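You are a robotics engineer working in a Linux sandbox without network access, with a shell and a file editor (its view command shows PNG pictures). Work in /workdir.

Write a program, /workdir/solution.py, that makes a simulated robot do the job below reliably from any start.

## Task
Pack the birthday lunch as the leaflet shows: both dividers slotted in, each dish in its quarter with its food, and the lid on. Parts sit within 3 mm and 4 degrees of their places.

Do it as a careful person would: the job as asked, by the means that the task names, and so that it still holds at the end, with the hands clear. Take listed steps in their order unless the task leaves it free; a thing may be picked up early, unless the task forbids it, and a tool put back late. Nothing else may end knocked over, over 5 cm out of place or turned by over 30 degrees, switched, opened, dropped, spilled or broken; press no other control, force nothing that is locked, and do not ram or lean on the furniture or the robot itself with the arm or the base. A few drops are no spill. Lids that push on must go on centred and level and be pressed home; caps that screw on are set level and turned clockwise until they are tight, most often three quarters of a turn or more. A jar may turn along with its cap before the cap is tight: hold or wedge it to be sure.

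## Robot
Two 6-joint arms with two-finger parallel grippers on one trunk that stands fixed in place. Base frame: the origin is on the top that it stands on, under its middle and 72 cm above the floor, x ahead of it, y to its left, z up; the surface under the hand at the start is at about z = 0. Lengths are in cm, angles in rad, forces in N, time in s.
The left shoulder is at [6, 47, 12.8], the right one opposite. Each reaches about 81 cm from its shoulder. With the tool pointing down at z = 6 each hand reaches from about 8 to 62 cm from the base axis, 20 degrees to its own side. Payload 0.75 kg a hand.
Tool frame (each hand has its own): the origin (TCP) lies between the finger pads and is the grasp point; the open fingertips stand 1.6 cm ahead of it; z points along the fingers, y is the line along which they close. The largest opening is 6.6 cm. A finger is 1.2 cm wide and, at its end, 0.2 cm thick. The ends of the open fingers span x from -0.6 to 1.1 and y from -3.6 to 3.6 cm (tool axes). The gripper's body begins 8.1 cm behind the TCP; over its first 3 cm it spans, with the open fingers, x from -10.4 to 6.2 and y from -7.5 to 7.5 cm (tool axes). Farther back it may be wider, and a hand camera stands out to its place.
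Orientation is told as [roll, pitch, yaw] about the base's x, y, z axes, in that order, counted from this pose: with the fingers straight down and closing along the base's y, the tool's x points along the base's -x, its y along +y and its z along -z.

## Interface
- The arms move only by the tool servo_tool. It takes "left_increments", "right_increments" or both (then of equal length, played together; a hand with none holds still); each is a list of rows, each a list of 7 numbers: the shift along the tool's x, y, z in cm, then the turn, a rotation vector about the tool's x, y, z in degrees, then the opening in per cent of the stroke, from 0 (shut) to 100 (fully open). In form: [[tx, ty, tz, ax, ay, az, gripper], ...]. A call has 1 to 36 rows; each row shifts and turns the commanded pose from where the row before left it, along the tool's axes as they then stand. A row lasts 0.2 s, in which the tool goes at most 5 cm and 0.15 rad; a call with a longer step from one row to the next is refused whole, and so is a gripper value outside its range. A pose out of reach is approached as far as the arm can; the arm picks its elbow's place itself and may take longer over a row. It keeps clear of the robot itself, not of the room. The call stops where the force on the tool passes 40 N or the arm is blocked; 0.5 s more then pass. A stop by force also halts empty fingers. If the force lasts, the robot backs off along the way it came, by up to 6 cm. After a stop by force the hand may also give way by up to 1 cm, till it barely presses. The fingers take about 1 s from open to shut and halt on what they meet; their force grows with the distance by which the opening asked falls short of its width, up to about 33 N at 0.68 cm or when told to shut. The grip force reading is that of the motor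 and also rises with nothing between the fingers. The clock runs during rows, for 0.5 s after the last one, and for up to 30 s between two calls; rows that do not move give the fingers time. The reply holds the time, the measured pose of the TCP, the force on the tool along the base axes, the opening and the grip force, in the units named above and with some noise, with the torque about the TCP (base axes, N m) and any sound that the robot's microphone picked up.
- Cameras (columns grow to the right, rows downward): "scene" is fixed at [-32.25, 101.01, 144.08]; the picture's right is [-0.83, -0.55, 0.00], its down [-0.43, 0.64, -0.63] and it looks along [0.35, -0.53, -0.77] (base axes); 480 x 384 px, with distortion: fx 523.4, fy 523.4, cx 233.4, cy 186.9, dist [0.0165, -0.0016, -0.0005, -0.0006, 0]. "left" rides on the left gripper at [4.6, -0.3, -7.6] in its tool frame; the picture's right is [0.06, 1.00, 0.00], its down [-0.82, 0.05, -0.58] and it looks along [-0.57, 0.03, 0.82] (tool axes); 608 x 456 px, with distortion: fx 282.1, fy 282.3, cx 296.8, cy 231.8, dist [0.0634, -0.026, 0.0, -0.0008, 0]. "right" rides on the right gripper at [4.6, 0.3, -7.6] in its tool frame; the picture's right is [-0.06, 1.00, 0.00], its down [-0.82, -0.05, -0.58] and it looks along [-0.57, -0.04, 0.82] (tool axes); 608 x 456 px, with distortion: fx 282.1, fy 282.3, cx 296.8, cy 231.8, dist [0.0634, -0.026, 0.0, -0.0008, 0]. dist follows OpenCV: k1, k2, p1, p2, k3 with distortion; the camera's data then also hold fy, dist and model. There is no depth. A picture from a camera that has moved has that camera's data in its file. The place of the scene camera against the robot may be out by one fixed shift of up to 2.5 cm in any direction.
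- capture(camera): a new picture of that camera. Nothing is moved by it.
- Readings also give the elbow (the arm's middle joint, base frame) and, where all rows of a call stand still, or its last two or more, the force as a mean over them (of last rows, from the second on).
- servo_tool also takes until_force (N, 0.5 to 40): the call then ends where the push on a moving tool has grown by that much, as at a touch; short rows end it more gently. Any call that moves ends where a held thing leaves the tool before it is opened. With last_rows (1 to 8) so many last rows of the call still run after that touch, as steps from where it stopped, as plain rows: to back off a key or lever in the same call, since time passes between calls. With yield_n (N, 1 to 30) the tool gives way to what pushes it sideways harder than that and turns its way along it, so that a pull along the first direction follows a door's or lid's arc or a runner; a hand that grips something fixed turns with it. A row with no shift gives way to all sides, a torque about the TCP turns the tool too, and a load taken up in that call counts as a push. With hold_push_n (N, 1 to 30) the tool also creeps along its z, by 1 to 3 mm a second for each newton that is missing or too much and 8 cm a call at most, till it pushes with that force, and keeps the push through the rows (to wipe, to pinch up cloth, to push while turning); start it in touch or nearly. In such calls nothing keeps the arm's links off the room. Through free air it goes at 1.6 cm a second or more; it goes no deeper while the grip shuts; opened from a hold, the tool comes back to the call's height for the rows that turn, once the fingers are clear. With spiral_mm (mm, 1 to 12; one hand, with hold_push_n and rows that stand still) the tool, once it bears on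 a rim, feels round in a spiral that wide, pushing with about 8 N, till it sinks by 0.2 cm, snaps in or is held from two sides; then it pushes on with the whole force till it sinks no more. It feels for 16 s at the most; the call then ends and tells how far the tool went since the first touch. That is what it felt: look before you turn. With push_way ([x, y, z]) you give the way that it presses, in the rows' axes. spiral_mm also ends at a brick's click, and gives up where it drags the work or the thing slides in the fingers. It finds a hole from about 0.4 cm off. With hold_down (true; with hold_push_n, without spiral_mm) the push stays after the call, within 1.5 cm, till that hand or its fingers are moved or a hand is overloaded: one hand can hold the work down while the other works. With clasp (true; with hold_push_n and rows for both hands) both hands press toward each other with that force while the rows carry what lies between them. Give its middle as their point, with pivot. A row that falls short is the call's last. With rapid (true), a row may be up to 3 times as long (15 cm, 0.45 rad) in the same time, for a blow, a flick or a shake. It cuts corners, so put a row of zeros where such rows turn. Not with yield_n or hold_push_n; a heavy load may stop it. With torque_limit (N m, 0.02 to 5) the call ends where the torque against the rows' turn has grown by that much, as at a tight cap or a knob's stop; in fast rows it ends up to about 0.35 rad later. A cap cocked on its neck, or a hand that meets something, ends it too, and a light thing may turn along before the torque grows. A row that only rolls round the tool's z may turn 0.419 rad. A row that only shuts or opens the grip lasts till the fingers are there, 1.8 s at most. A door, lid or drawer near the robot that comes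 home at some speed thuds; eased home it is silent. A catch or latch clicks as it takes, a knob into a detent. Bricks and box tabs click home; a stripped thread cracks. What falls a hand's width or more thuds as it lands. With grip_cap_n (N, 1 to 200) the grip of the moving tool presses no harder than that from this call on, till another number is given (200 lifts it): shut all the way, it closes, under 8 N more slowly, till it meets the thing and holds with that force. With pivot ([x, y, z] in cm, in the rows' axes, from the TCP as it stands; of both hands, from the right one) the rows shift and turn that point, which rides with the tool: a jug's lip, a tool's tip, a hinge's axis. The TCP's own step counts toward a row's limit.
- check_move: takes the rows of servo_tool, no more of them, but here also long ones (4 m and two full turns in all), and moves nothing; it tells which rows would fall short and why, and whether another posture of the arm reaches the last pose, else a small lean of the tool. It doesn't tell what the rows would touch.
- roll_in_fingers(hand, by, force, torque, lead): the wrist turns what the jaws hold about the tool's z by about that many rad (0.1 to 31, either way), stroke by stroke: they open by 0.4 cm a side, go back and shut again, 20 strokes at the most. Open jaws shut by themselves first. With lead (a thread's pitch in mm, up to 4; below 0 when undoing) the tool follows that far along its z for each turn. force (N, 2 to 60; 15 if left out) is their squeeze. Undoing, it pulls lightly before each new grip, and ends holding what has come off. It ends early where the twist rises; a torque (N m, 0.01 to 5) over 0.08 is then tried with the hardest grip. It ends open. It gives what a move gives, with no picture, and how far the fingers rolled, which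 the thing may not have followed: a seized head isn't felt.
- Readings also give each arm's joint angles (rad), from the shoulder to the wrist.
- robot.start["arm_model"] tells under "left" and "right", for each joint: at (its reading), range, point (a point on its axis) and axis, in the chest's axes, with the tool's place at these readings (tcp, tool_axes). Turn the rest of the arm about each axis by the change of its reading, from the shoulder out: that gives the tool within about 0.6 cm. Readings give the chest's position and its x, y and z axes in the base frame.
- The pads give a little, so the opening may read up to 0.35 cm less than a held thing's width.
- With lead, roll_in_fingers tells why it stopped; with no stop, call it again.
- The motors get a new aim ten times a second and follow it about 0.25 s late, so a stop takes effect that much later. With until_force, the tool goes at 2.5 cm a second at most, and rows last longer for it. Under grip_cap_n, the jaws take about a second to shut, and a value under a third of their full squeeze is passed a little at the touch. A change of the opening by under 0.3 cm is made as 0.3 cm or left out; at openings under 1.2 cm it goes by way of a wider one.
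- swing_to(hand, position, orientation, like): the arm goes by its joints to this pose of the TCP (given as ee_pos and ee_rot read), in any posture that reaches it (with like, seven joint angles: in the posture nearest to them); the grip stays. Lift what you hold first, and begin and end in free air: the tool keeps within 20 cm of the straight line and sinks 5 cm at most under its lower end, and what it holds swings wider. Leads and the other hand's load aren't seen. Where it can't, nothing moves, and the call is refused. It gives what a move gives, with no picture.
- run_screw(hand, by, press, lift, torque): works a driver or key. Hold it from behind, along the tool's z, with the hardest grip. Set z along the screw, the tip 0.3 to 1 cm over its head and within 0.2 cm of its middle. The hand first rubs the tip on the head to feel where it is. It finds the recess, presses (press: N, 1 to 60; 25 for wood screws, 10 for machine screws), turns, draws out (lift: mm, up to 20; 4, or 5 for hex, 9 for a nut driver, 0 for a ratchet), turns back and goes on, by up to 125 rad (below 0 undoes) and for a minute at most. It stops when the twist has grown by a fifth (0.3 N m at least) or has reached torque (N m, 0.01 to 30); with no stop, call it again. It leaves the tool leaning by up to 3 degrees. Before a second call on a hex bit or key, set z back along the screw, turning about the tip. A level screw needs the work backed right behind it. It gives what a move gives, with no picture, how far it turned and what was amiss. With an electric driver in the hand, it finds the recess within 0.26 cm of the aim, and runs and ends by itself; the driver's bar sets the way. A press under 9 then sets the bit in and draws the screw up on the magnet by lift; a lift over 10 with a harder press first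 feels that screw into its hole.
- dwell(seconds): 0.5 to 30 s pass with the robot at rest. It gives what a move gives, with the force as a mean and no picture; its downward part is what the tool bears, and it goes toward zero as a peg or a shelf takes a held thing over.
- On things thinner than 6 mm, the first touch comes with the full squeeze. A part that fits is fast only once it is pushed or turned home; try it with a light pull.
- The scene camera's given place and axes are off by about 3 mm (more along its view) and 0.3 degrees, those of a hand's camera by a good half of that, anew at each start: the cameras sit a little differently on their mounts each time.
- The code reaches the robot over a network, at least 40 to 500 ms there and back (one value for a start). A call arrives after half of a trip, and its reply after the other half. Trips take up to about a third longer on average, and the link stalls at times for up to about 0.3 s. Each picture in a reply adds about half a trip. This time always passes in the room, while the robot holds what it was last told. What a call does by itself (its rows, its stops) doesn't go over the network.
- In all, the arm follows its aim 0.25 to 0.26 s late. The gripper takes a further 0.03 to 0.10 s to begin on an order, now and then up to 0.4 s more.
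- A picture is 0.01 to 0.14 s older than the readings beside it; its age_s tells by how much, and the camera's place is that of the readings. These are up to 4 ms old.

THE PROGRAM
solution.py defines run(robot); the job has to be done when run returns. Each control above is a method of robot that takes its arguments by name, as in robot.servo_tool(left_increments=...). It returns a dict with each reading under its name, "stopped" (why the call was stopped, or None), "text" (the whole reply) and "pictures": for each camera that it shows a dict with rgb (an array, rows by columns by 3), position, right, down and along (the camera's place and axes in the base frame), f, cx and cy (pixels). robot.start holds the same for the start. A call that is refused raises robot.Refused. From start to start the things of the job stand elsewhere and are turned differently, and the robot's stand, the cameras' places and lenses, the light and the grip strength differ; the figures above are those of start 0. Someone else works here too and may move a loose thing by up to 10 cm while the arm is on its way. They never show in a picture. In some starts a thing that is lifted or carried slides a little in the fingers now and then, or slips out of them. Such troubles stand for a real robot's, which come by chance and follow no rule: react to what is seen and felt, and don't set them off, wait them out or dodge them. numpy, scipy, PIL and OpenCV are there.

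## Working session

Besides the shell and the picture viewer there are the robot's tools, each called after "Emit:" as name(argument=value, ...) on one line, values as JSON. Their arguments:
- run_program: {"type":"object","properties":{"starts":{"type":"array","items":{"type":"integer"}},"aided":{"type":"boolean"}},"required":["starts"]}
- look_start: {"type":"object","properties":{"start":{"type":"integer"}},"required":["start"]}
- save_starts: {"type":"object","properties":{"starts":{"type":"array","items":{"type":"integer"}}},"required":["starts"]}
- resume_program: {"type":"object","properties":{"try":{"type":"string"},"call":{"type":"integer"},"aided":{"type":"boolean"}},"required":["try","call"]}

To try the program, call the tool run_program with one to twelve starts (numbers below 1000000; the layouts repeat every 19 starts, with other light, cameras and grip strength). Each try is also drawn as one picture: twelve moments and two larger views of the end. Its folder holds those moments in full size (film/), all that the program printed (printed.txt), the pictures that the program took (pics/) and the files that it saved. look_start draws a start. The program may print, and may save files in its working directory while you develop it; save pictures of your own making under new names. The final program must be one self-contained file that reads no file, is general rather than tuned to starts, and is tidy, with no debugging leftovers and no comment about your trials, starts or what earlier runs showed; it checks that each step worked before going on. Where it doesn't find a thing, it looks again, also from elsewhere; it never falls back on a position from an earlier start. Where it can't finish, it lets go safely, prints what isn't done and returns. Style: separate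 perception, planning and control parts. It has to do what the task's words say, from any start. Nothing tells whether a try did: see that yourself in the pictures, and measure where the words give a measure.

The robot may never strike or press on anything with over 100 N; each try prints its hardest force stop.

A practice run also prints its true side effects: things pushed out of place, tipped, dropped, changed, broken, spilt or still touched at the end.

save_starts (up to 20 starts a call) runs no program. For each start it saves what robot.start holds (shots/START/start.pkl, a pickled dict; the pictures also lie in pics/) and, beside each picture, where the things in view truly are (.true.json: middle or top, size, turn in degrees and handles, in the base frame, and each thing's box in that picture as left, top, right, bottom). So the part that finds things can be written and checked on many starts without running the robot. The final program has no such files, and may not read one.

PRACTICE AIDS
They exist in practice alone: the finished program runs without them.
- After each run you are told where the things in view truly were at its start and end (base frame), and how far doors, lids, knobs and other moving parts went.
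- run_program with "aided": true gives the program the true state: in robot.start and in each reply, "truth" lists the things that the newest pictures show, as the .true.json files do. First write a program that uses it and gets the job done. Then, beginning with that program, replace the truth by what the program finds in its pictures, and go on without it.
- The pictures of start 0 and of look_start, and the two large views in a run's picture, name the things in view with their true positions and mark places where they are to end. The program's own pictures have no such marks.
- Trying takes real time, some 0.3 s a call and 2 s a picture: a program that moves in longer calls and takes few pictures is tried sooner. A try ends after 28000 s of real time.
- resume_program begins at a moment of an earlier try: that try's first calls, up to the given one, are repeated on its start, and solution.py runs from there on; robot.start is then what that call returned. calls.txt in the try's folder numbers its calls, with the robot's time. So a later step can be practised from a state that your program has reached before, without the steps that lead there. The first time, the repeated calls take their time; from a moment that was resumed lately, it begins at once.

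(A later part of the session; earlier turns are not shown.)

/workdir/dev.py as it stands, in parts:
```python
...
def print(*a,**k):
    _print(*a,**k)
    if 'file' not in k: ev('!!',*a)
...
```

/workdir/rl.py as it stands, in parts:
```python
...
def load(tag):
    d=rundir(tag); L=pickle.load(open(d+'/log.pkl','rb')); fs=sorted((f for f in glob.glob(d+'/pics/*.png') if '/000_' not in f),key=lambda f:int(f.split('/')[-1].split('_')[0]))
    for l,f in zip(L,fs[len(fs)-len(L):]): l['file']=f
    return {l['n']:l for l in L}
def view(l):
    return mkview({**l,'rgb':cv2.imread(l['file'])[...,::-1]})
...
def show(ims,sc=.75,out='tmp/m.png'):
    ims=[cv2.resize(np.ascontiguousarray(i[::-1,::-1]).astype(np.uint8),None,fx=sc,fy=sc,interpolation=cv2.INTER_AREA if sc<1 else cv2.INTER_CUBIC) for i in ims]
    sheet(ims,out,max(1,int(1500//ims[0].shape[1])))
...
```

```bash
cd /workdir && cat src/g_arm.py dev.py x1.py x2.py ed.py rl.py ov.py
```

```text
# =====================================================================================
# Control
# =====================================================================================

def read_pose(reading, hand):
    axes = Rotation.from_euler("xyz", reading[f"{hand}_ee_rot"]).as_matrix() @ FINGERS_DOWN
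    return pose(reading[f"{hand}_ee_pos"], axes)


def picture_pose(picture):
    axes = np.c_[picture["right"], picture["down"], picture["along"]]
    return pose(picture["position"], Rotation.from_matrix(axes).as_matrix())


class Arm:
    """Moves one hand to true poses, making up for the joints' friction, and takes its pictures."""

    # By how much a joint's aim has to lead it, going down and going up, at a usual load.
    LEADS = np.array([[-1.5, -20, -6, -4, -4.5, -2], [1.5, 7, 5, 4, 4.5, 2]]) * 1e-3
    # Steps smaller than these are not worth trying: the joints stick and slip by more.
    SMALLEST = np.array([0.4, 0.6, 0.8, 5, 5, 3]) * 1e-3

    def __init__(self, robot, hand, calibration):
        self.robot, self.hand, self.calibration = robot, hand, calibration
        self.kinematics = calibration.kinematics[hand]
        self.q = self.kinematics.at
        self.take(robot.start)
        self.aim, self.lead = self.kinematics.forward(self.q), np.zeros(6)
        self.leads, self.in_step = self.LEADS.copy(), False
        self.opening = 100.0
        self.given_mount = self.mount = inverse(read_pose(robot.start, hand)) @ picture_pose(robot.start["pictures"][hand])
        self.last_view_q = self.q

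    # ---- readings

    def take(self, reading):
        self.reading = reading
        angles = np.array(reading[f"{self.hand}_joint angles"])[self.kinematics.used]
        self.q = self.kinematics.refine(angles, read_pose(reading, self.hand))

    @property
    def tool(self):
        return self.true_pose(self.q)

    def true_pose(self, q):
        return self.calibration.tool(self.hand, q)

    @property
    def camera(self):
        """The camera's place in the tool frame."""
        return self.mount[:3, 3]

    @property
    def width(self):
        return self.reading[f"{self.hand}_grip_width"]

    @property
    def force(self):
        return np.array(self.reading[f"{self.hand}_ft_force"])

    def look(self):
        picture = self.robot.capture(camera=self.hand)["pictures"][self.hand]
        self.q = self.kinematics.refine(self.q, picture_pose(picture) @ inverse(self.given_mount))
        self.calibration.arm_moved(self.hand, np.abs(self.q - self.last_view_q).max())
        self.last_view_q = self.q
        return View(picture, self.hand, self.q, self.tool, self.mount, self.width)

    # ---- moves

    def load(self, q):
        """How the friction at q compares with that at a usual load."""
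        usual = np.array([0, 6.5, 3.0, 0, 0, 0])
        return np.where(usual > 0, (1 + np.abs(self.kinematics.weight_torques(q))) / (1 + usual), 1)

    def lead_for(self, q, way):
        """The lead of each joint that is to go one way (+1 or -1); those at 0 keep theirs."""
        return np.where(way == 0, self.lead, np.where(way > 0, self.leads[1], self.leads[0]) * self.load(q))

    def send(self, aims, **options):
        """Plays commanded poses. Returns why the robot stopped, or None."""
        rows, starts = [], []
        for aim in aims:
            step = inverse(self.aim) @ aim
            shift, spin = step[:3, 3], turn_vector(step[:3, :3])
            count = int(max(length(shift) / 4.9, length(spin) / 0.145)) + 1
            for k in range(count):
                starts.append(self.aim @ pose(shift * k / count, turn(spin * k / count)))
                rows.append([*(turn(-spin * k / count) @ shift / count), *(spin / count / DEG), self.opening])
            self.aim = aim
        for first in range(0, len(rows), 36):
            chunk = [[float(value) for value in row] for row in rows[first:first + 36]]
            self.take(self.robot.servo_tool(**{f"{self.hand}_increments": chunk}, **options))
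            stopped = self.reading["stopped"]
            if stopped:
                self.aim, self.in_step = self.aim_after_stop(stopped, starts[first:], chunk), False
                self.lead = self.kinematics.refine(self.q, self.aim) - self.q
                return stopped
        return None

    def aim_after_stop(self, reason, starts, rows):
        measured = read_pose(self.reading, self.hand)
        if "row's line" not in reason:
            return measured
        index = int(reason.split("row ")[1].split()[0].rstrip(":")) - 1
        shift, spin = np.array(rows[index][:3]), np.array(rows[index][3:6]) * DEG
        share = apply(inverse(starts[index]), measured[:3, 3]) @ shift / max(shift @ shift, 1e-9)
        return starts[index] @ pose(shift * share, turn(spin * np.clip(share, 0, 1)))

    def synchronise(self):
        """Makes the commanded pose known exactly. The hand has to be in free air."""
        angles = Rotation.from_matrix(self.aim[:3, :3] @ FINGERS_DOWN).as_euler("xyz")
        with suppress(self.robot.Refused):
            self.take(self.robot.swing_to(hand=self.hand, position=self.aim[:3, 3].tolist(),
                                          orientation=angles.tolist()))
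            self.in_step = True

    def follow(self, joints, rest=0, **options):
        """Goes through joint angles, one row each. Tells whether a touch that was felt for ended it."""
        aims, anchor, way = [], self.q.copy(), np.zeros(6)
        for q in joints:
            moving = np.abs(q - anchor) > np.maximum(self.SMALLEST, 2e-3)
            way[moving], anchor[moving] = np.sign(q - anchor)[moving], q[moving]
            self.lead = self.lead_for(q, way)
            aims.append(self.kinematics.forward(q + self.lead))
        before = self.q
        stopped = self.send(aims + aims[-1:] * rest, **options)
        if stopped and "until_force" in options and "row's line" in stopped:
            return True
        if stopped:
            raise Trouble(f"the {self.hand} arm stopped: {stopped}")
        if np.abs(joints[-1] - self.q).max() > 0.15:
            self.aim, self.lead, self.in_step = read_pose(self.reading, self.hand), np.zeros(6), False
            raise Trouble(f"the {self.hand} arm did not follow its path")
        if "until_force" not in options:
            self.learn(joints[-1], way * (np.abs(joints[-1] - before) > 0.01), 0.4)
        return False

    def learn(self, wanted, way, gain):
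        short = np.clip(wanted - self.q, -0.012, 0.012) / self.load(self.q)
        for row, sign in enumerate((-1, 1)):
            self.leads[row] += np.where(way == sign, gain * short, 0)
        self.leads = np.clip(self.leads, self.LEADS - 0.02, self.LEADS + 0.02)

    def move(self, target, speed=3.0, rest=0, **options):
        return self.follow(self.kinematics.line(self.q, target, speed, self.true_pose), rest, **options)

    def settle(self, target, tolerance=0.06, angle=0.6 * DEG, tries=10):
        """Corrects the pose in small steps till it is within the tolerance. Returns what is left."""
        for _ in range(tries):
            error = step_between(self.tool, target)
            if length(error[:2]) < tolerance and abs(error[2]) < 1.6 * tolerance and length(error[3:]) < angle:
                break
            jacobian = self.kinematics.jacobian(self.q)
            change = np.linalg.lstsq(jacobian, error, rcond=1e-4)[0]
            change[3:] *= np.abs(change[3:]) > np.minimum(self.SMALLEST[3:], angle / 2)
            change[:3] = np.linalg.lstsq(jacobian[:3, :3], error[:3] - jacobian[:3, 3:] @ change[3:], rcond=1e-3)[0]
            change[:3] *= np.abs(change[:3]) > self.SMALLEST[:3]
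            wanted, way = self.q + change, np.sign(change)
            resting = self.kinematics.refine(self.q + self.lead, self.aim) - self.q
            self.lead = np.where(way == 0, resting, self.lead_for(wanted, way))
            stopped = self.send([self.kinematics.forward(wanted + self.lead)])
            if stopped:
                raise Trouble(f"the {self.hand} arm stopped: {stopped}")
            self.learn(wanted, way, 0.6)
        return step_between(self.tool, target)

    def grip(self, width, force=None, rows=2):
        """Sets the opening; with a force, that caps the squeeze from now on."""
        self.opening = float(np.clip(100 * width / FULL_OPENING, 0, 100))
        self.send([self.aim] * rows, **({"grip_cap_n": force} if force else {}))

    def open(self):
        """Opens the fingers fully in the course of the next move."""
        self.opening = 100.0




# ---------------- development wrapper
import pickle,time,traceback
np.set_printoptions(precision=2,suppress=True,linewidth=200)
NAMES={'long divider':'long divider','short divider':'short divider','blue dish':'blue oblong dish','green dish':'green oblong dish','white dish':'white round dish','pink dish':'pink round dish','salmon':'grilled salmon piece','omelette':'omelette slice','pumpkin':'simmered pumpkin piece','rice':'moulded rice','lid':'lacquer lid'}
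LOG=[]; EV=open('events.txt','w')
class Proxy:
    def __init__(s,robot): s.r=robot; s.start=robot.start; s.Refused=robot.Refused; s.n=0; s.f=open('texts.txt','w'); s.truth=None; s.t=0
    def __getattr__(s,name):
        def call(**k):
            out=getattr(s.r,name)(**k); s.n+=1; s.t=out.get('time',s.t)
            if out.get('truth'): s.truth=out['truth']
            lines=[l for l in out['text'].split('\n') if not l.startswith(('left_','right_','chest','time'))]
            h='left' if 'left_increments' in k or k.get('hand')=='left' or k.get('camera')=='left' else 'right'
            s.f.write(f"{s.n} {name} {h} t={out.get('time')} pos={out.get(h+'_ee_pos')} F={out.get(h+'_ft_force')} w={out.get(h+'_grip_width')} ff={out.get(h+'_finger_force')} | {' '.join(lines)[:400]}\n"); s.f.flush()
            return out
        return call
def ev(*a): print(PX.n,*a,file=EV,flush=True)
def ps(T): return 'None' if T is None else f"({T[0,3]:.2f} {T[1,3]:.2f} {T[2,3]:.2f} y{yaw_of(T)/DEG:.1f} t{tilt_of(T)/DEG:.1f})"
def tru(thing,near):
    c=[t for t in PX.truth or [] if t['name']==NAMES[thing.name]]
    if not c or near is None: return ''
    t=min(c,key=lambda t:length(np.array(t['centre'])-near[:3,3])); return f"true({t['centre'][0]} {t['centre'][1]} {t['foot_top_z'][0]} y{t['yaw']} t{t['tilt']})"
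def wrapm(cls,name,after):
    f=getattr(cls,name)
    def g(self,*a,**k):
        r=f(self,*a,**k); after(self,r,*a,**k); return r
    setattr(cls,name,g)
def _look(self,v):
    LOG.append(dict(n=PX.n,hand=v.hand,q=v.q,f=v.focal,c=v.centre,dist=v.dist,width=v.width,view=v,truth=PX.truth,case=PK.world.case.copy(),load=PK.load and PK.load.name,held=PK.held,
      things=[(t.name,t.place,t.packed,t.trust) for t in PK.world.things]))
    if len(LOG)>14: _strip(LOG[-15])
def _strip(l):
    v=l.pop('view',None)
    if v is not None: l.update(tool=v.tool.copy(),mount=v.mount.copy())
wrapm(Arm,'look',_look)
wrapm(World,'register',lambda s,r,v:ev('  rim',r,ps(s.case)) if not r or VERBOSE else None)
wrapm(World,'locate',lambda s,r,t,vs:ev('locate',t.name,vs[0].hand[0],r and f"{r.score:.2f}/{r.seen:.2f} {ps(r.place)} {tru(t,r.place)}"))
wrapm(World,'confirm',lambda s,r,t,v:ev('  confirm',ps(t.place)) if VERBOSE else None)
wrapm(Packer,'is_home',lambda s,r,t:t.packed is not None and ev('  home',r,s.world.miss(t)*[1,1,57.3,57.3],ps(t.packed)))
wrapm(Packer,'take',lambda s,r,t,l:ev('  took',l.hand[0],'goal' if l.to_goal else 'relay',f"cost {l.cost:.1f} pitch {np.degrees(np.arccos(min(1,-l.hold[2,2]))):.0f} open {s.release_opening:.2f} w {s.arm.width}"))
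_sih=seen_in_hand
def seen_in_hand(kind,view,held,*a,**k):
    r=_sih(kind,view,held,*a,**k); h,sc=r.place,r.score; m=pose(kind.middle); ev('  inhand',f'{sc:.2f}',step_between(held@m,h@m)*[1,1,1,57.3,57.3,57.3],tru(PK.load,view.tool@h),ps(view.tool@h) if PX.truth else ''); return r
_print=print
def print(*a,**k):
    _print(*a,**k)
    if 'file' not in k: ev('!!',*a)
VERBOSE=False
def main(pk): pk.work()
def run(robot):
    global PX,PK
    PX=Proxy(robot); PK=Packer(PX)
    try: main(PK)
    except Exception: _print(traceback.format_exc()[-900:]); ev(traceback.format_exc())
    finally:
        for l in LOG: _strip(l)
        pickle.dump(LOG,open('log.pkl','wb')); _print('calls',PX.n,'t',PX.t)
VERBOSE=True
def main(pk):
    pk.get_bearings()
    for t in pk.world.things: ev(t.name,ps(t.place),f'{t.trust:.2f}')
    for t in pk.world.things[:2]:
        pk.examine(t,pk.hand_for(t)); leg=pk.planner.next_leg(t,pk.arm.hand); pk.use(leg.hand); pk.take(t,leg); pk.set_down(leg); ev('end',ps(t.packed))
        pk.pictures(pk.arm.hand,apply(pk.world.case,(0,0,3)),20,STEREO_SIGHTS)
    pk.world.things[0].packed=pk.world.things[0].goal; pk.world.things[1].packed=pk.world.things[1].goal
    for t in pk.world.things[2:-1]:
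        t.tries=4; t.tries=0
        try:
            for i in range(2):
                if t.place is None: pk.search(t)
                pk.examine(t,pk.hand_for(t)); leg=pk.planner.next_leg(t,pk.arm.hand); pk.use(leg.hand); pk.take(t,leg); pk.set_down(leg)
                if leg.to_goal: break
            pk.examine(t,pk.arm.hand); pk.is_home(t)
        except Trouble as e: print(t.name,e); pk.recover()
def main(pk):
    pk.get_bearings(); t=pk.world.things[-1]
    pk.examine(t,pk.hand_for(t)); leg=pk.planner.next_leg(t,pk.arm.hand); pk.use(leg.hand); pk.take(t,leg); pk.look_at_load()
    R=pk.arm; L=pk.arms['left']; C=pk.world.case
    pk.travel(C@flat_pose(0,0,14)@inverse(pk.held)); pk.look_at_load()
    for z in (9,13):
        R2=hand_axes(-90*DEG,-62*DEG); T=pose(np.array([C[0,3]+6*(z>10),C[1,3]+21,z]),R2)
        L.move(T,3,1); L.look()
    L.move(raised(L.tool,-2),3,1)
    pk.bring(C@flat_pose(0,0,6.5)); pk.steady(C@flat_pose(0,0,6.5)); pk.look_at_load(); L.look()
    pk.bring(C@flat_pose(0,0,5.7)); pk.steady(C@flat_pose(0,0,5.7)); L.look()
    pk.bring(C@flat_pose(0,0,4.2),.2,until_force=12); ev(ps(R.tool@pk.held)); L.look(); pk.look_at_load()
    pk.let_go(3); L.look()
def sub(p,*pairs):
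    p=p if '/' in p else '/workdir/src/'+p; s=open(p).read()
    for a,b in zip(pairs[::2],pairs[1::2]):
        assert a in s,(p,a); s=s.replace(a,b)
    open(p,'w').write(s)
def cut(p,a,b,new):
    p=p if '/' in p else '/workdir/src/'+p; s=open(p).read(); i=s.index(a); j=s.index(b,i) if b else len(s); open(p,'w').write(s[:i]+new+s[j:])
from t_spot import *
def rundir(tag): return sorted(glob.glob(f'/workdir/runs/*{tag}'))[-1]
def load(tag):
    d=rundir(tag); L=pickle.load(open(d+'/log.pkl','rb')); fs=sorted((f for f in glob.glob(d+'/pics/*.png') if '/000_' not in f),key=lambda f:int(f.split('/')[-1].split('_')[0]))
    for l,f in zip(L,fs[len(fs)-len(L):]): l['file']=f
    return {l['n']:l for l in L}
def view(l):
    return mkview({**l,'rgb':cv2.imread(l['file'])[...,::-1]})
def ps(T): return 'None' if T is None else f"({T[0,3]:.2f} {T[1,3]:.2f} {T[2,3]:.2f} y{yaw_of(T)/DEG:.1f} t{tilt_of(T)/DEG:.1f})"
def show(ims,sc=.75,out='tmp/m.png'):
    ims=[cv2.resize(np.ascontiguousarray(i[::-1,::-1]).astype(np.uint8),None,fx=sc,fy=sc,interpolation=cv2.INTER_AREA if sc<1 else cv2.INTER_CUBIC) for i in ims]
    sheet(ims,out,max(1,int(1500//ims[0].shape[1])))
def dots(im,px,col,r=1):
    for p in px: cv2.circle(im,(int(p[0]*8),int(p[1]*8)),int(8*r),col,-1,16,3)
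if __name__=='__main__':
    L=load(sys.argv[1]); show([view(L[n]).rgb for n in eval(sys.argv[2])],float(sys.argv[3]) if len(sys.argv)>3 else .75)
from rl import *
L=load(sys.argv[1]); ims=[]
for n in eval(sys.argv[2]):
    l=L[n]; v=view(l); im=v.rgb.astype(np.uint8).copy()
    cv2.drawContours(im,cv2.findContours(v.hidden,cv2.RETR_LIST,cv2.CHAIN_APPROX_NONE)[0],-1,(0,120,255),1)
    P,nm,off,found,seen=rim_edges(v,l['case'],6); px=v.project(P)
    dots(im,px[seen&found&(abs(off)<1)],(0,255,0)); dots(im,px[seen&found&(abs(off)>=1)],(255,255,0)); dots(im,px[seen&~found],(255,0,255))
    for th,(name,place,packed,trust) in zip(TH,l['things']):
        T=l['case']@packed if packed is not None else place
        if l['load']==name and place is None: T=v.tool@l['held']
        if T is None or apply(inverse(v.camera),T[:3,3])[2]<2: continue
        for pa in th.kind.patches:
            p=silhouette(v,T,pa.pieces,6)[1]; dots(im,p[v.sees(p)],(0,255,255),.6)
    ims.append(im)
show(ims,float(sys.argv[3]) if len(sys.argv)>3 else 1.2)
```

```bash
cd /workdir && ls runs runs/013* runs/012* | head -60; cat t_spot.py t_plan.py; cat runs/012*/events.txt | cut -c1-170 | head -120
```

```text
runs:
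002_start0
003_start1
004_start11
004_start16
004_start5
005_start11
006_start11
007_start11
008_start11
009_start19
009_start20
009_start21
009_start22
009_start23
009_start26
009_start27
009_start28
009_start29
009_start31
009_start33
009_start34
010_start0
011_start19
012_start19
013_start19

runs/012_start19:
calls.txt
events.txt
film
film.png
log.pkl
pics
printed.txt
solution.py
texts.txt

runs/013_start19:
calls.txt
events.txt
film
film.png
log.pkl
pics
printed.txt
solution.py
texts.txt
from crops import *
import glob,time
TH=leaflet_steps()
NAMES={'long divider':'long divider','short divider':'short divider','blue dish':'blue oblong dish','green dish':'green oblong dish','white dish':'white round dish','pink dish':'pink round dish','salmon':'grilled salmon piece','omelette':'omelette slice','pumpkin':'simmered pumpkin piece','rice':'moulded rice','lid':'lacquer lid'}
K={NAMES[t.name]:t.kind for t in TH}; K['lacquer lunch case']=CASE
if __name__=='__main__':
  from collections import defaultdict
  good=defaultdict(list); bad=defaultdict(list); t0=time.time(); nv=0
  for d in sorted(glob.glob('runs/009_*')):
    if d.endswith('22'): continue
    tr,L=pickle.load(open(d+'/log.pkl','rb'))
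    for i,l in enumerate(L):
        if l['tag']!='survey': continue
        v=mkview(l); nv+=1
        for n,k in K.items():
            lev=0.8 if 'divider' in n else 0 if 'lac' in n else .6
            ts=[t for t in l['truth'] if t['name']==n] or [t for t in tr.values() if t['name']==n]
            for s,T in spot(k,v,lev,3):
                if s<.2: continue
                f=fit(k,[v],T,(1,1,.4,.03,.03,.3),(6,4,3,2,2))
                e=min(length(T[:2,3]-t['centre'][:2]) for t in ts); e2=min(length(f.place[:2,3]-t['centre'][:2]) for t in ts)
                (good if min(e,e2)<1.5 else bad)[n].append((s,f.score,f.seen,e2,int(d[-2:]),i,*f.place[:2,3]))
  print('per view',(time.time()-t0)/nv)
  for n in K:
    g=np.array(good[n]); b=np.array(bad[n]).reshape(-1,8)
    print(n,len(g),'spot',np.percentile(g[:,0],[0,25,50]),'fit',np.percentile(g[:,1],[0,25,50]),'err',np.percentile(g[:,3],[50,90,100]),'| bad',len(b)); 
    for r in b[np.argsort(-b[:,0]*b[:,1])[:2]]: print('     ',r)
from t_spot import *
import json
def world_of(n):
    st=pickle.load(open(f'shots/{n}/start.pkl','rb'))
    kin={h:Kinematics(st['arm_model'][h],np.array(st['chest position'])) for h in SIDES}; w=World(Calibration(kin))
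    tr={}
    for f in sorted(glob.glob(f'shots/{n}/pics/*.true.json')):
        for t in json.load(open(f))['things']: tr[(t['name'],*t['centre'])]=t
    tr=list(tr.values()); C=tpose([t for t in tr if 'case' in t['name']][0]); w.calibration.loosen_case(0,0,C); w.case_known=True
    w.fixtures.append((Solid((10, 24), 32), pose((C[0,3]+18,C[1,3]+1,0),turn((0,28*DEG,0)))@pose((10,0,0))))
    for th in w.things:
        c=[t for t in tr if t['name']==NAMES[th.name]]
        if not c: print(n,'missing',th.name); continue
        t=c[0]; tr.remove(t); w.note(th,pose(t['centre'],turn(t['yaw']*DEG*UP)@turn((t['tilt']*DEG,0,0)))@pose(-th.kind.middle),.9)
    return w
if __name__=='__main__':
  for n in map(int,sys.argv[1:]):
    w=world_of(n); pl=Planner(w); out=[]; t0=time.time()
    for th in w.things:
        if th.place is None: continue
        s=th.name[:2]+':'
        for i in range(3):
            try: leg=pl.next_leg(th,'left')
            except Trouble as e: s+='FAIL'; break
            end=w.case@leg.end if leg.to_goal else leg.end
            s+=f"{leg.hand[0]}{np.degrees(np.arccos(min(1,-leg.hold[2,2]))):.0f}({leg.cost:.0f})"; w.note(th,end,.9)
            if leg.to_goal: break
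        w.note(th,w.case@th.goal,.9); out.append(s)
    print(n,f'y={w.case[1,3]:.0f}',*out,f'{time.time()-t0:.0f}s')
18   rim True (27.74 -3.67 0.00 y-89.5 t0.0)
20   rim True (27.80 -3.61 0.00 y-89.3 t0.0)
22   rim True (27.78 -3.63 0.00 y-89.2 t0.0)
25   rim True (27.16 -3.47 0.00 y-88.0 t0.0)
28   rim True (27.25 -3.56 0.00 y-87.7 t0.0)
31   rim True (27.33 -3.67 0.00 y-87.2 t0.0)
31 long divider (29.76 -20.12 0.85 y1.1 t0.5) 0.87
31 short divider (29.47 -24.32 0.76 y1.0 t0.4) 0.65
31 pink dish (32.76 20.24 0.07 y1.0 t2.5) 0.78
31 white dish (35.22 33.16 1.11 y2.4 t2.0) 0.94
31 green dish (41.51 23.53 0.08 y78.0 t1.4) 0.70
31 blue dish (43.94 35.40 0.57 y79.2 t0.6) 0.91
31 omelette (18.89 25.39 0.64 y139.6 t0.5) 0.89
31 omelette (21.81 39.74 0.49 y-16.2 t0.6) 0.59
31 salmon (25.05 39.68 0.59 y78.4 t0.5) 0.88
31 rice (26.33 31.25 0.94 y60.5 t0.4) 0.88
31 pumpkin None 0.00
31 lid (30.71 -38.50 -0.01 y0.8 t0.9) 0.69
36 locate long divider r 0.71/0.98 (29.70 -20.03 0.80 y1.0 t0.1) true(29.5 -20.0 0.8 y0.0 t0)
38   confirm (29.64 -20.03 0.80 y1.0 t0.0)
47   took r goal cost 0.5 pitch 0 open 2.10 w 0.4
49   inhand 0.48 [-0.06 -0.02 -0.01  0.18 -0.01  0.13] true(27.5 -9.7 6.9 y-88.0 t0) (27.63 -9.69 6.95 y-87.1 t0.2)
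49   rim True (27.24 -3.59 0.00 y-87.7 t0.0)
60   inhand 0.55 [-0.11  0.01 -0.01  0.16 -0.07  0.02] true(27.3 -3.5 5.9 y-88.0 t4) (27.34 -3.22 6.68 y-87.6 t3.5)
60   rim True (27.21 -3.59 0.00 y-87.7 t0.0)
71 end (0.08 -0.11 0.68 y0.2 t0.2)
79 locate short divider r 0.72/0.96 (29.67 -24.49 0.92 y0.5 t0.1) true(29.5 -24.6 0.8 y0.0 t0)
81   confirm (29.81 -24.47 0.94 y0.5 t0.1)
91   took r goal cost 0.7 pitch 0 open 2.10 w 0.4
93   inhand 0.85 [-0.18 -0.02 -0.01 -0.03 -0.06  0.08] true(29.9 -3.3 8.5 y2.0 t0) (30.03 -3.21 8.75 y2.3 t0.3)
93   rim True (27.19 -3.69 0.00 y-87.8 t0.0)
97   inhand 0.88 [-0.03 -0.   -0.01  0.16 -0.03 -0.05] true(27.0 -3.8 5.9 y2.0 t4) (26.95 -3.66 6.70 y2.6 t4.6)
97   rim True (27.21 -3.69 0.00 y-87.8 t0.0)
108 end (-0.02 -0.00 0.74 y90.0 t0.4)
117 locate pink dish l 0.78/0.80 (32.59 20.95 1.00 y2.8 t0.0) true(32.8 20.8 0.8 y-102.0 t0)
119   confirm (32.49 20.97 1.06 y2.2 t0.2)
125   took l goal cost 0.0 pitch 0 open 6.60 w 5.77
127   inhand 0.99 [-0.1  -0.   -0.07  0.45 -0.08  0.19] true(22.4 1.9 8.5 y168.0 t0) (22.40 1.94 8.73 y-88.0 t0.2)
127   rim True (27.20 -3.72 0.00 y-87.7 t0.0)
132   inhand 0.99 [-0.   -0.   -0.    0.08 -0.15  0.15] true(22.4 1.9 2.6 y169.0 t0) (22.37 2.00 2.74 y-87.8 t0.4)
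132   rim True (27.21 -3.76 0.00 y-87.6 t0.0)
146   rim True (27.25 -3.75 0.00 y-87.7 t0.0)
146   rim True (27.22 -3.73 0.00 y-87.6 t0.0)
146 locate pink dish l 0.86/0.81 (22.21 1.85 0.72 y-0.0 t0.0) true(22.3 1.9 0.6 y169.0 t0)
146   home True [0.07 0.22 0.   0.04] (-5.78 -4.78 0.72 y87.6 t0.0)
150 locate white dish l 0.85/0.83 (35.06 33.17 1.05 y0.5 t0.0) true(35.4 33.1 0.8 y-102.0 t0)
152   confirm (34.97 33.19 1.08 y0.3 t0.6)
161   took l goal cost 3.6 pitch 25 open 6.60 w 5.77
163   inhand 0.57 [-0.18  0.09  0.02  1.38  0.59 -0.21] true(25.3 -5.6 10.4 y140.0 t0) (25.39 -5.54 10.66 y-118.1 t1.5)
163   rim True (27.18 -3.73 0.00 y-87.6 t0.0)
169   inhand 0.61 [-0.04 -0.    0.07  0.27 -0.75 -0.07] true(31.9 -9.3 2.0 y140.0 t2) (32.20 -9.24 2.30 y-117.6 t0.4)
169   rim True (27.21 -3.72 0.00 y-87.6 t0.0)
185   rim True (27.21 -3.71 0.00 y-87.6 t0.0)
185   rim True (27.22 -3.73 0.00 y-87.6 t0.0)
185 locate white dish l 0.82/0.87 (32.01 -9.32 0.78 y0.3 t0.2) true(31.9 -9.3 0.6 y140.0 t0)
185   home False [0.17 0.28 0.   0.15] (5.77 4.55 0.78 y87.9 t0.2)
190 locate green dish l 0.78/0.84 (41.37 23.24 0.79 y78.7 t0.1) true(41.6 23.1 0.8 y-102.0 t0)
193   confirm (41.35 23.37 0.77 y78.7 t0.2)
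199   took l goal cost 6.0 pitch 12 open 1.90 w 0.22
201   inhand 0.77 [ 0.01  0.09  0.06 -4.85  1.49  2.17] true(22.7 -8.7 6.4 y92.0 t5) (22.87 -8.81 6.67 y-88.9 t5.3)
201   rim False (27.22 -3.73 0.00 y-87.6 t0.0)
201 !! green dish the case's rim did not show
206 locate blue dish l 0.72/0.78 (43.77 35.39 1.01 y78.7 t0.1) true(44.2 35.3 0.8 y-102.0 t0)
208   confirm (43.82 35.45 1.21 y78.7 t0.6)
215   took l goal cost 2.8 pitch 6 open 1.90 w 0.22
217   inhand 0.94 [ 0.09 -0.14  0.35  5.35 -0.74  0.63] true(31.8 3.2 8.1 y-89.0 t6) (31.56 3.27 8.58 y91.7 t5.4)
217   rim True (27.23 -3.77 0.00 y-87.6 t0.0)
223   inhand 0.94 [-0.   -0.01 -0.    0.61  0.66  0.02] true(31.9 1.9 2.5 y-88.0 t1) (31.81 2.05 2.77 y92.7 t0.7)
223   rim True (27.24 -3.78 0.00 y-87.6 t0.0)
231   rim True (27.24 -3.79 0.00 y-87.6 t0.0)
231   rim True (27.20 -3.80 0.00 y-87.6 t0.0)
231 locate blue dish l 0.86/0.77 (31.99 2.12 0.81 y92.6 t1.6) true(32.0 2.1 0.6 y-88.0 t0)
231   home False [0.33 0.31 0.18 1.59] (-5.72 5.03 0.81 y-179.8 t1.6)
235 locate omelette l 0.85/1.00 (18.99 25.47 0.83 y139.4 t0.0) true(19.3 25.5 0.8 y138.0 t0)
237   confirm (19.00 25.44 0.82 y139.0 t0.0)
246   took l relay cost 9.6 pitch 0 open 4.42 w 2.64
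248   inhand 0.68 [-0.18  0.01  0.12 -0.46  2.33  0.01] true(11.6 0.1 7.0 y59.0 t0) (11.52 -0.03 6.79 y59.3 t2.7)
260 locate omelette r 0.85/0.99 (11.47 0.06 0.06 y59.1 t0.0) true(11.5 0.2 0.0 y59.0 t0)
262   confirm (11.50 0.06 0.05 y59.4 t0.1)
269   took r goal cost 4.2 pitch 6 open 4.42 w 2.67
272   inhand 0.93 [-0.07 -0.01  0.03  0.13  1.92  0.14] true(20.0 -11.4 9.0 y-88.0 t1) (20.08 -11.53 8.95 y-87.4 t2.2)
272   rim True (27.20 -3.80 0.00 y-87.6 t0.0)
276   inhand 0.83 [-0.01  0.01  0.02  0.24  0.83 -1.21] true(22.9 -11.1 2.8 y-88.0 t2) (22.87 -11.21 2.86 y-86.4 t0.6)
276   rim True (27.19 -3.77 0.00 y-87.6 t0.0)
286   rim True (27.20 -3.75 0.00 y-87.6 t0.0)
286   rim True (27.26 -3.72 0.00 y-87.5 t0.0)
286 locate omelette r 0.63/0.32 (23.34 -11.83 0.81 y-90.8 t0.0) true(23.0 -11.8 1.0 y-89.0 t0)
286   home False [0.68 0.01 3.32 0.  ] (7.93 -4.27 0.81 y-3.3 t0.0)
291 locate omelette l 0.78/1.00 (22.00 39.76 0.85 y170.5 t0.0) true(22.4 39.8 0.8 y169.0 t0)
293   confirm (22.04 39.77 0.88 y169.9 t0.0)
304   took l relay cost 7.9 pitch 0 open 5.42 w 3.63
306   inhand 0.67 [-0.08  0.    0.16  0.77  2.06  0.09] true(11.7 -5.0 5.9 y-151.0 t1) (11.76 -4.99 5.69 y-150.2 t1.8)
325 locate omelette r 0.93/0.99 (11.26 -4.93 0.05 y-149.8 t0.0) true(11.2 -4.8 0.0 y-150.0 t0)
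327   confirm (11.30 -4.92 0.04 y-150.1 t0.1)
337   took r goal cost 2.5 pitch 6 open 4.42 w 2.67
339   inhand 0.89 [-0.08 -0.    0.16  1.09  0.73  0.16] true(23.7 -7.2 10.8 y-88.0 t1) (23.84 -7.22 10.85 y-87.4 t1.6)
339   rim True (27.25 -3.72 0.00 y-87.5 t0.0)
342   inhand 0.87 [-0.03 -0.01  0.03 -0.53  1.92 -0.1 ] true(22.6 -7.4 2.9 y-88.0 t1) (22.67 -7.37 2.94 y-87.5 t2.2)
342   rim True (27.24 -3.72 0.00 y-87.5 t0.0)
355   rim True (27.25 -3.64 0.00 y-87.5 t0.0)
355   rim True (27.22 -3.60 0.00 y-87.6 t0.0)
355 locate omelette r 0.71/0.39 (22.62 -6.91 0.82 y-90.5 t0.0) true(22.7 -6.9 1.0 y-89.0 t0)
355   home False [0.27 0.02 2.99 0.01] (3.11 -4.74 0.82 y-3.0 t0.0)
360 locate salmon l 0.80/0.94 (25.04 39.82 0.84 y-101.4 t0.1) true(25.5 39.8 0.8 y-102.0 t0)
362   confirm (25.05 39.84 0.88 y-101.6 t0.0)
370   took l goal cost 1.2 pitch 0 open 4.45 w 2.73
372   inhand 0.72 [ 0.12  0.01  0.11 -1.94 -3.07  0.5 ] true(32.1 3.1 9.9 y-88.0 t1) (32.01 3.26 9.96 y-88.4 t2.6)
372   rim True (27.21 -3.56 0.00 y-87.6 t0.0)
378   inhand 0.67 [-0.04  0.02  0.06 -0.97 -0.43 -0.14] true(32.2 2.1 2.6 y-87.0 t3) (32.14 2.20 2.71 y-87.3 t1.0)
378   rim True (27.21 -3.57 0.00 y-87.6 t0.0)
391   rim True (27.22 -3.55 0.00 y-87.6 t0.0)
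391   rim True (27.24 -3.56 0.00 y-87.6 t0.0)
391 locate salmon l 0.69/0.95 (31.92 2.48 0.88 y-86.7 t0.0) true(32.0 2.2 1.0 y-87.0 t0)
391   home True [0.08 0.08 0.87 0.01] (-5.83 4.93 0.88 y0.9 t0.0)
395 locate rice l 0.80/1.00 (26.16 31.53 0.89 y60.8 t0.0) true(26.6 31.4 0.8 y-156.0 t0)
397   confirm (26.16 31.50 0.92 y60.7 t0.2)
405   took l goal cost 2.5 pitch 0 open 5.30 w 3.6
407   inhand 0.65 [ 0.13 -0.01  0.03  0.61 -0.05 -0.83] true(22.2 1.8 6.5 y-16.0 t0) (22.18 1.89 6.55 y-158.8 t0.3)
407   rim True (27.25 -3.55 0.00 y-87.6 t0.0)
414   inhand 0.67 [ 0.01  0.01 -0.01 -0.38  0.04  0.22] true(22.2 2.1 2.6 y-17.0 t1) (22.17 2.21 2.73 y-159.4 t1.0)
```

View /workdir/start0/pics/000_scene.png

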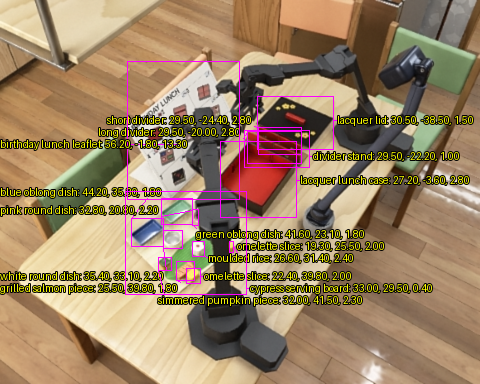

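```bash
cd /workdir && cat runs/013*/events.txt | cut -c1-170; cut -c1-150 runs/013*/texts.txt | tail -40; python -c "
from rl import *
L=load('013_start19'); print(list(L)); ks=list(L)[-11:]; show([view(L[n]).rgb for n in ks],.6)"
```

```text
36 locate lid r 0.68/0.68 (30.71 -38.52 -0.01 y1.0 t0.3) true(30.5 -38.5 0.0 y0.0 t0)
44   took r goal cost 0.0 pitch 0 open 3.20 w 1.55
45   inhand 0.56 [-0.04 -0.   -0.01 -0.22 -0.33  0.15] true(30.6 -38.7 7.3 y0.0 t0) (30.69 -38.61 7.41 y0.9 t1.0)
47   inhand 0.61 [-0.    0.01 -0.02 -0.04  0.04 -0.06] true(26.9 -3.7 13.5 y-88.0 t1) (27.01 -3.55 13.76 y-87.0 t0.3)
62   inhand 0.63 [-0.    0.   -0.    0.03  0.05  0.01] true(27.2 -3.8 6.0 y-88.0 t1) (27.41 -3.70 6.34 y-87.1 t0.4)
66 (27.30 -3.61 5.04 y-87.2 t0.2)
68   inhand 0.55 [ 0.    0.01 -0.11 -0.33 -0.27  0.02] true(27.2 -3.7 4.9 y-88.0 t0) (27.35 -3.55 5.14 y-87.2 t0.6)
33 servo_tool right t=68.4 pos=[25.99, -34.15, 18.81] F=[-1.3, -1.2, -0.4] w=6.6 ff=0.1 | right joints allow a turn about the tool's z of: [3.84, -2.0
34 capture right t=None pos=None F=None w=None ff=None | taken
35 servo_tool right t=70.2 pos=[35.73, -39.48, 18.38] F=[-2.5, -0.9, -0.1] w=6.6 ff=0.1 | right joints allow a turn about the tool's z of: [4.189, -1.
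36 capture right t=None pos=None F=None w=None ff=None | taken
37 servo_tool right t=76.8 pos=[30.83, -38.83, 8.79] F=[2.4, -0.1, 0.3] w=6.6 ff=0.1 | right joints allow a turn about the tool's z of: [2.618, -3.316
38 capture right t=None pos=None F=None w=None ff=None | taken
39 servo_tool right t=78.6 pos=[30.81, -38.83, 8.79] F=[2.1, 0.4, 0.3] w=3.19 ff=0.0 | right joints allow a turn about the tool's z of: [2.618, -3.316
40 servo_tool right t=79.8 pos=[30.56, -38.7, 8.75] F=[1.0, 0.5, -0.2] w=3.19 ff=0.2 | right joints allow a turn about the tool's z of: [2.618, -3.316
41 servo_tool right t=81.1 pos=[30.55, -38.75, 3.4] F=[0.7, -0.5, 1.6] w=3.19 ff=0.1 | right joints allow a turn about the tool's z of: [2.618, -3.316
42 servo_tool right t=82.0 pos=[30.53, -38.74, 3.25] F=[0.6, -0.1, 1.6] w=3.19 ff=0.0 | right joints allow a turn about the tool's z of: [2.618, -3.31
43 servo_tool right t=83.4 pos=[30.54, -38.79, 3.17] F=[-1.6, 0.6, 3.6] w=1.55 ff=29.0 | right joints allow a turn about the tool's z of: [2.618, -3.3
44 servo_tool right t=85.1 pos=[30.61, -38.83, 10.6] F=[-1.3, 0.0, -4.5] w=1.55 ff=28.6 | right joints allow a turn about the tool's z of: [2.618, -3.
45 capture right t=None pos=None F=None w=None ff=None | taken
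46 servo_tool right t=88.8 pos=[27.13, -4.18, 16.84] F=[-1.4, -3.7, -3.9] w=1.55 ff=29.0 | right joints allow a turn about the tool's z of: [0.349, -5
47 capture right t=None pos=None F=None w=None ff=None | taken
48 servo_tool left t=94.0 pos=[26.38, 17.45, 7.58] F=[-1.6, 1.3, 1.8] w=6.6 ff=0.1 | left joints allow a turn about the tool's z of: [0.524, -5.411]
49 capture left t=None pos=None F=None w=None ff=None | taken
50 servo_tool left t=95.8 pos=[32.44, 17.31, 11.48] F=[-2.9, 0.9, -0.7] w=6.6 ff=0.0 | left joints allow a turn about the tool's z of: [0.873, -5.236]
51 capture left t=None pos=None F=None w=None ff=None | taken
52 servo_tool left t=97.2 pos=[32.43, 17.38, 9.11] F=[0.0, 0.6, 1.6] w=6.6 ff=0.0 | left joints allow a turn about the tool's z of: [0.698, -5.236]
53 servo_tool right t=99.5 pos=[27.18, -4.41, 9.23] F=[0.0, 0.9, -0.1] w=1.55 ff=29.9 | right joints allow a turn about the tool's z of: [0.349, -5.58
54 servo_tool right t=100.3 pos=[27.39, -4.16, 9.5] F=[1.4, 0.3, -2.9] w=1.55 ff=29.0 | right joints allow a turn about the tool's z of: [0.349, -5.58
55 servo_tool right t=101.2 pos=[27.48, -4.2, 9.59] F=[0.9, 0.7, -3.4] w=1.55 ff=28.6 | right joints allow a turn about the tool's z of: [0.349, -5.58
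56 servo_tool right t=102.1 pos=[27.48, -4.38, 9.65] F=[0.6, 2.7, -2.7] w=1.55 ff=29.6 | right joints allow a turn about the tool's z of: [0.349, -5.5
57 servo_tool right t=103.1 pos=[27.54, -4.24, 9.5] F=[-2.7, -3.2, -3.0] w=1.55 ff=28.7 | right joints allow a turn about the tool's z of: [0.349, -5.
58 servo_tool right t=104.0 pos=[27.48, -4.4, 9.4] F=[2.5, 4.0, -2.5] w=1.55 ff=28.7 | right joints allow a turn about the tool's z of: [0.349, -5.585
59 servo_tool right t=105.0 pos=[27.55, -4.2, 9.74] F=[0.9, 0.3, -3.9] w=1.55 ff=28.7 | right joints allow a turn about the tool's z of: [0.349, -5.58
60 servo_tool right t=105.8 pos=[27.46, -4.37, 9.53] F=[1.6, 4.2, -1.4] w=1.55 ff=28.6 | right joints allow a turn about the tool's z of: [0.349, -5.5
61 servo_tool right t=106.7 pos=[27.45, -4.37, 9.43] F=[-2.5, -2.8, -3.7] w=1.55 ff=28.8 | right joints allow a turn about the tool's z of: [0.349, -5
62 capture right t=None pos=None F=None w=None ff=None | taken
63 capture left t=None pos=None F=None w=None ff=None | taken
64 servo_tool right t=108.2 pos=[27.47, -4.27, 8.68] F=[0.5, 0.6, 0.1] w=1.55 ff=28.6 | right joints allow a turn about the tool's z of: [0.349, -5.58
65 capture left t=None pos=None F=None w=None ff=None | taken
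66 servo_tool right t=110.5 pos=[27.4, -4.2, 8.1] F=[-0.5, -0.1, -0.7] w=1.55 ff=29.0 | right joints allow a turn about the tool's z of: [0.349, -5.58
67 capture left t=None pos=None F=None w=None ff=None | taken
68 capture right t=None pos=None F=None w=None ff=None | taken
69 servo_tool right t=112.4 pos=[27.37, -4.33, 8.09] F=[-0.2, 0.2, -0.2] w=2.94 ff=0.0 | right joints allow a turn about the tool's z of: [0.349, -5.5
70 servo_tool right t=113.2 pos=[27.48, -4.15, 9.87] F=[0.8, -0.7, -1.5] w=2.94 ff=0.0 | right joints allow a turn about the tool's z of: [0.349, -5.5
71 swing_to right t=114.2 pos=[27.59, -3.89, 9.76] F=[1.8, 3.5, 0.5] w=2.94 ff=0.0 | 
72 capture left t=None pos=None F=None w=None ff=None | taken
[5, 7, 9, 12, 14, 16, 18, 20, 22, 25, 28, 31, 34, 36, 38, 45, 47, 49, 51, 62, 63, 65, 67, 68, 72]
```

View /workdir/tmp/m.png

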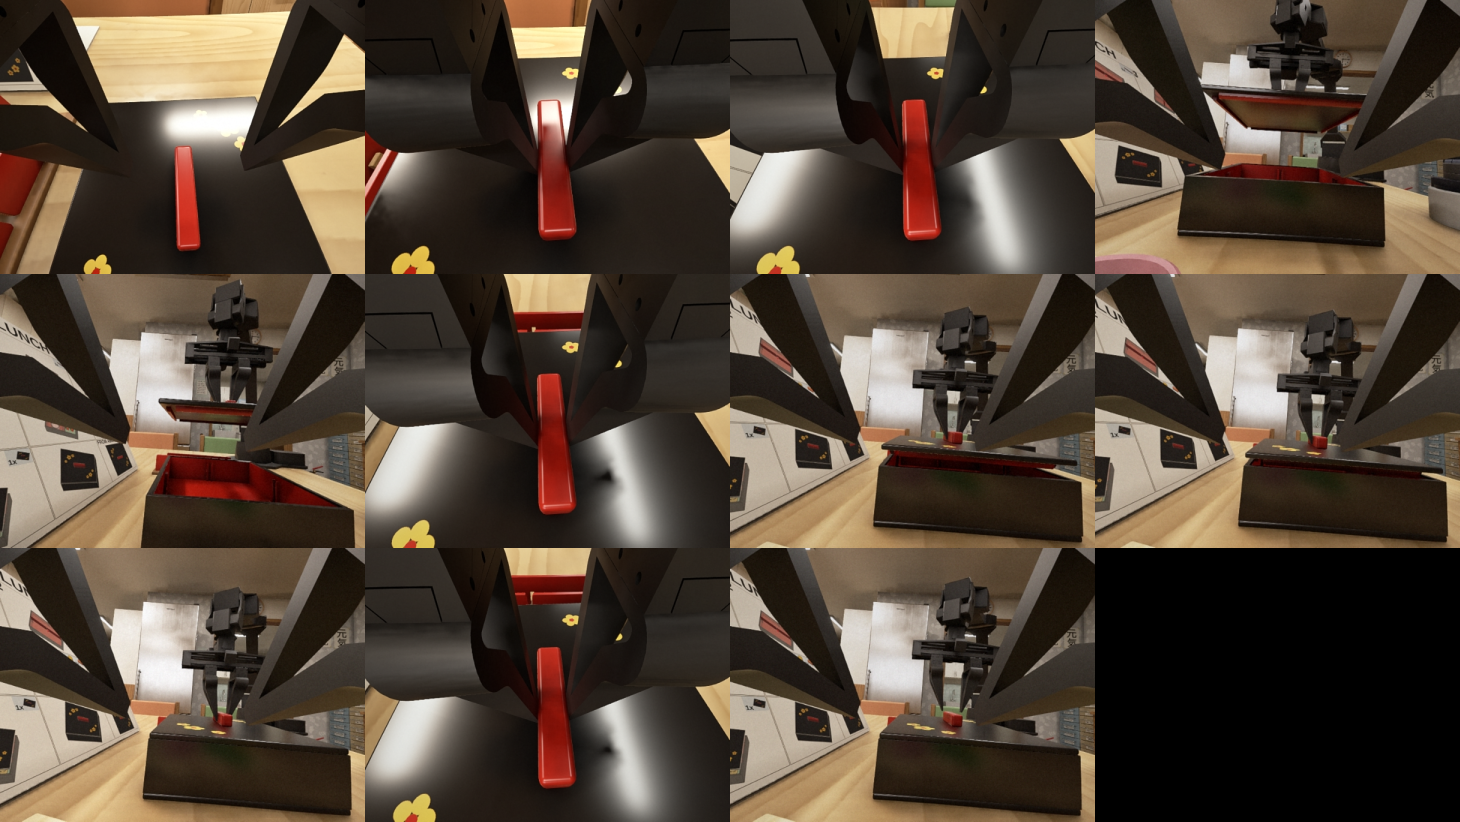

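```bash
cd /workdir && python -c "
from rl import *
L=load('012_start19'); print(list(L)); ks=[k for k in L if 71<k<77 or 108<k<113]; print(ks); show([view(L[n]).rgb for n in ks],1.2)"; grep -n "" runs/012*/texts.txt | sed -n '56,72p;94,109p' | cut -c1-130
```

```text
[5, 7, 9, 12, 14, 16, 18, 20, 22, 25, 28, 31, 34, 36, 38, 49, 60, 73, 75, 77, 79, 81, 93, 97, 110, 112, 115, 117, 119, 127, 132, 144, 146, 148, 150, 152, 163, 169, 183, 185, 188, 190, 193, 201, 204, 206, 208, 217, 223, 229, 231, 233, 235, 237, 248, 258, 260, 262, 272, 276, 284, 286, 289, 291, 293, 306, 323, 325, 327, 339, 342, 353, 355, 358, 360, 362, 372, 378, 389, 391, 393, 395, 397, 407, 414, 428, 430, 432, 434, 436, 448, 454, 468, 470]
[73, 75, 110, 112]
56:56 servo_tool right t=97.9 pos=[27.64, -5.24, 10.22] F=[-0.5, 0.5, -2.7] w=0.4 ff=28.9 | right joints allow a turn about the to
57:57 servo_tool right t=98.8 pos=[27.52, -5.13, 10.28] F=[-1.1, 0.3, -0.8] w=0.4 ff=28.4 | right joints allow a turn about the to
58:58 servo_tool right t=99.7 pos=[27.58, -5.19, 10.31] F=[2.1, 3.5, 0.9] w=0.4 ff=28.6 | right joints allow a turn about the tool
59:59 servo_tool right t=100.6 pos=[27.58, -5.19, 10.18] F=[0.0, 0.4, 0.9] w=0.4 ff=29.3 | right joints allow a turn about the too
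60:60 capture right t=None pos=None F=None w=None ff=None | taken
61:61 servo_tool right t=102.2 pos=[27.54, -5.23, 9.21] F=[0.3, 0.6, 0.5] w=0.4 ff=28.5 | right joints allow a turn about the tool
62:62 servo_tool right t=103.1 pos=[27.52, -5.22, 9.05] F=[-0.3, 0.1, 0.2] w=0.4 ff=29.1 | right joints allow a turn about the too
63:63 servo_tool right t=104.2 pos=[27.56, -5.33, 9.05] F=[2.1, 3.5, -0.8] w=0.4 ff=29.0 | right joints allow a turn about the too
64:64 servo_tool right t=105.4 pos=[27.48, -5.56, 8.98] F=[2.8, 4.5, -0.9] w=0.4 ff=28.8 | right joints allow a turn about the too
65:65 servo_tool right t=106.5 pos=[27.44, -5.47, 8.85] F=[-0.8, -2.6, -1.2] w=0.4 ff=28.9 | right joints allow a turn about the t
66:66 servo_tool right t=107.6 pos=[27.51, -5.41, 8.56] F=[-1.3, -2.5, -1.9] w=0.4 ff=29.0 | right joints allow a turn about the t
67:67 servo_tool right t=108.7 pos=[27.45, -5.38, 8.28] F=[-1.5, -2.4, -0.4] w=0.4 ff=28.6 | right joints allow a turn about the t
68:68 servo_tool right t=112.2 pos=[27.46, -5.45, 4.28] F=[0.6, -1.0, 0.9] w=0.4 ff=29.1 | right joints allow a turn about the too
69:69 servo_tool right t=113.5 pos=[27.45, -5.46, 4.29] F=[-1.2, -1.1, 0.4] w=2.08 ff=0.2 | right joints allow a turn about the to
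70:70 servo_tool right t=114.5 pos=[27.53, -5.32, 9.34] F=[-0.5, 0.6, -0.8] w=2.08 ff=0.0 | right joints allow a turn about the to
71:71 swing_to right t=115.4 pos=[27.71, -5.35, 9.39] F=[0.5, 1.1, -0.4] w=2.08 ff=0.1 | 
72:72 servo_tool right t=116.8 pos=[23.67, -1.12, 14.04] F=[-1.3, -5.2, -0.9] w=6.6 ff=0.1 | right joints allow a turn about the t
94:94 servo_tool right t=144.6 pos=[29.56, -4.07, 10.46] F=[2.5, 4.2, -1.0] w=0.4 ff=29.6 | right joints allow a turn about the to
95:95 servo_tool right t=145.5 pos=[29.59, -4.13, 10.09] F=[-1.2, -3.5, -0.4] w=0.4 ff=29.2 | right joints allow a turn about the 
96:96 servo_tool right t=146.3 pos=[29.42, -4.11, 10.08] F=[1.9, 4.2, -1.1] w=0.4 ff=28.9 | right joints allow a turn about the to
97:97 capture right t=None pos=None F=None w=None ff=None | taken
98:98 servo_tool right t=148.0 pos=[29.38, -4.1, 8.91] F=[-0.9, 0.9, 1.1] w=0.4 ff=29.2 | right joints allow a turn about the tool
99:99 servo_tool right t=149.0 pos=[29.37, -4.19, 8.96] F=[-0.5, -1.5, -1.1] w=0.4 ff=29.2 | right joints allow a turn about the t
100:100 servo_tool right t=149.8 pos=[29.47, -4.1, 9.03] F=[-1.7, -4.5, -1.1] w=0.4 ff=29.1 | right joints allow a turn about the 
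101:101 servo_tool right t=151.1 pos=[29.67, -3.95, 8.94] F=[-2.4, -3.5, -0.6] w=0.4 ff=29.1 | right joints allow a turn about the
102:102 servo_tool right t=152.2 pos=[29.6, -4.01, 8.8] F=[2.8, 3.9, -0.2] w=0.4 ff=29.2 | right joints allow a turn about the too
103:103 servo_tool right t=153.3 pos=[29.48, -4.07, 8.54] F=[1.5, 3.2, -0.4] w=0.4 ff=29.1 | right joints allow a turn about the t
104:104 servo_tool right t=154.6 pos=[29.47, -4.09, 8.11] F=[-1.2, 0.2, 0.5] w=0.4 ff=29.4 | right joints allow a turn about the t
105:105 servo_tool right t=157.9 pos=[29.47, -4.1, 4.27] F=[1.8, 1.7, 1.9] w=0.4 ff=28.6 | right joints allow a turn about the too
106:106 servo_tool right t=159.2 pos=[29.44, -4.23, 4.3] F=[0.4, -0.1, 0.0] w=2.08 ff=0.1 | right joints allow a turn about the to
107:107 servo_tool right t=160.3 pos=[29.55, -3.96, 9.47] F=[-0.1, -0.1, -1.9] w=2.08 ff=0.0 | right joints allow a turn about the
108:108 swing_to right t=161.2 pos=[29.6, -3.84, 9.17] F=[2.8, 2.6, -0.2] w=2.08 ff=0.0 | 
109:109 servo_tool right t=162.6 pos=[23.01, -7.65, 13.74] F=[1.2, 4.4, 0.7] w=6.57 ff=0.1 | right joints allow a turn about the t
```

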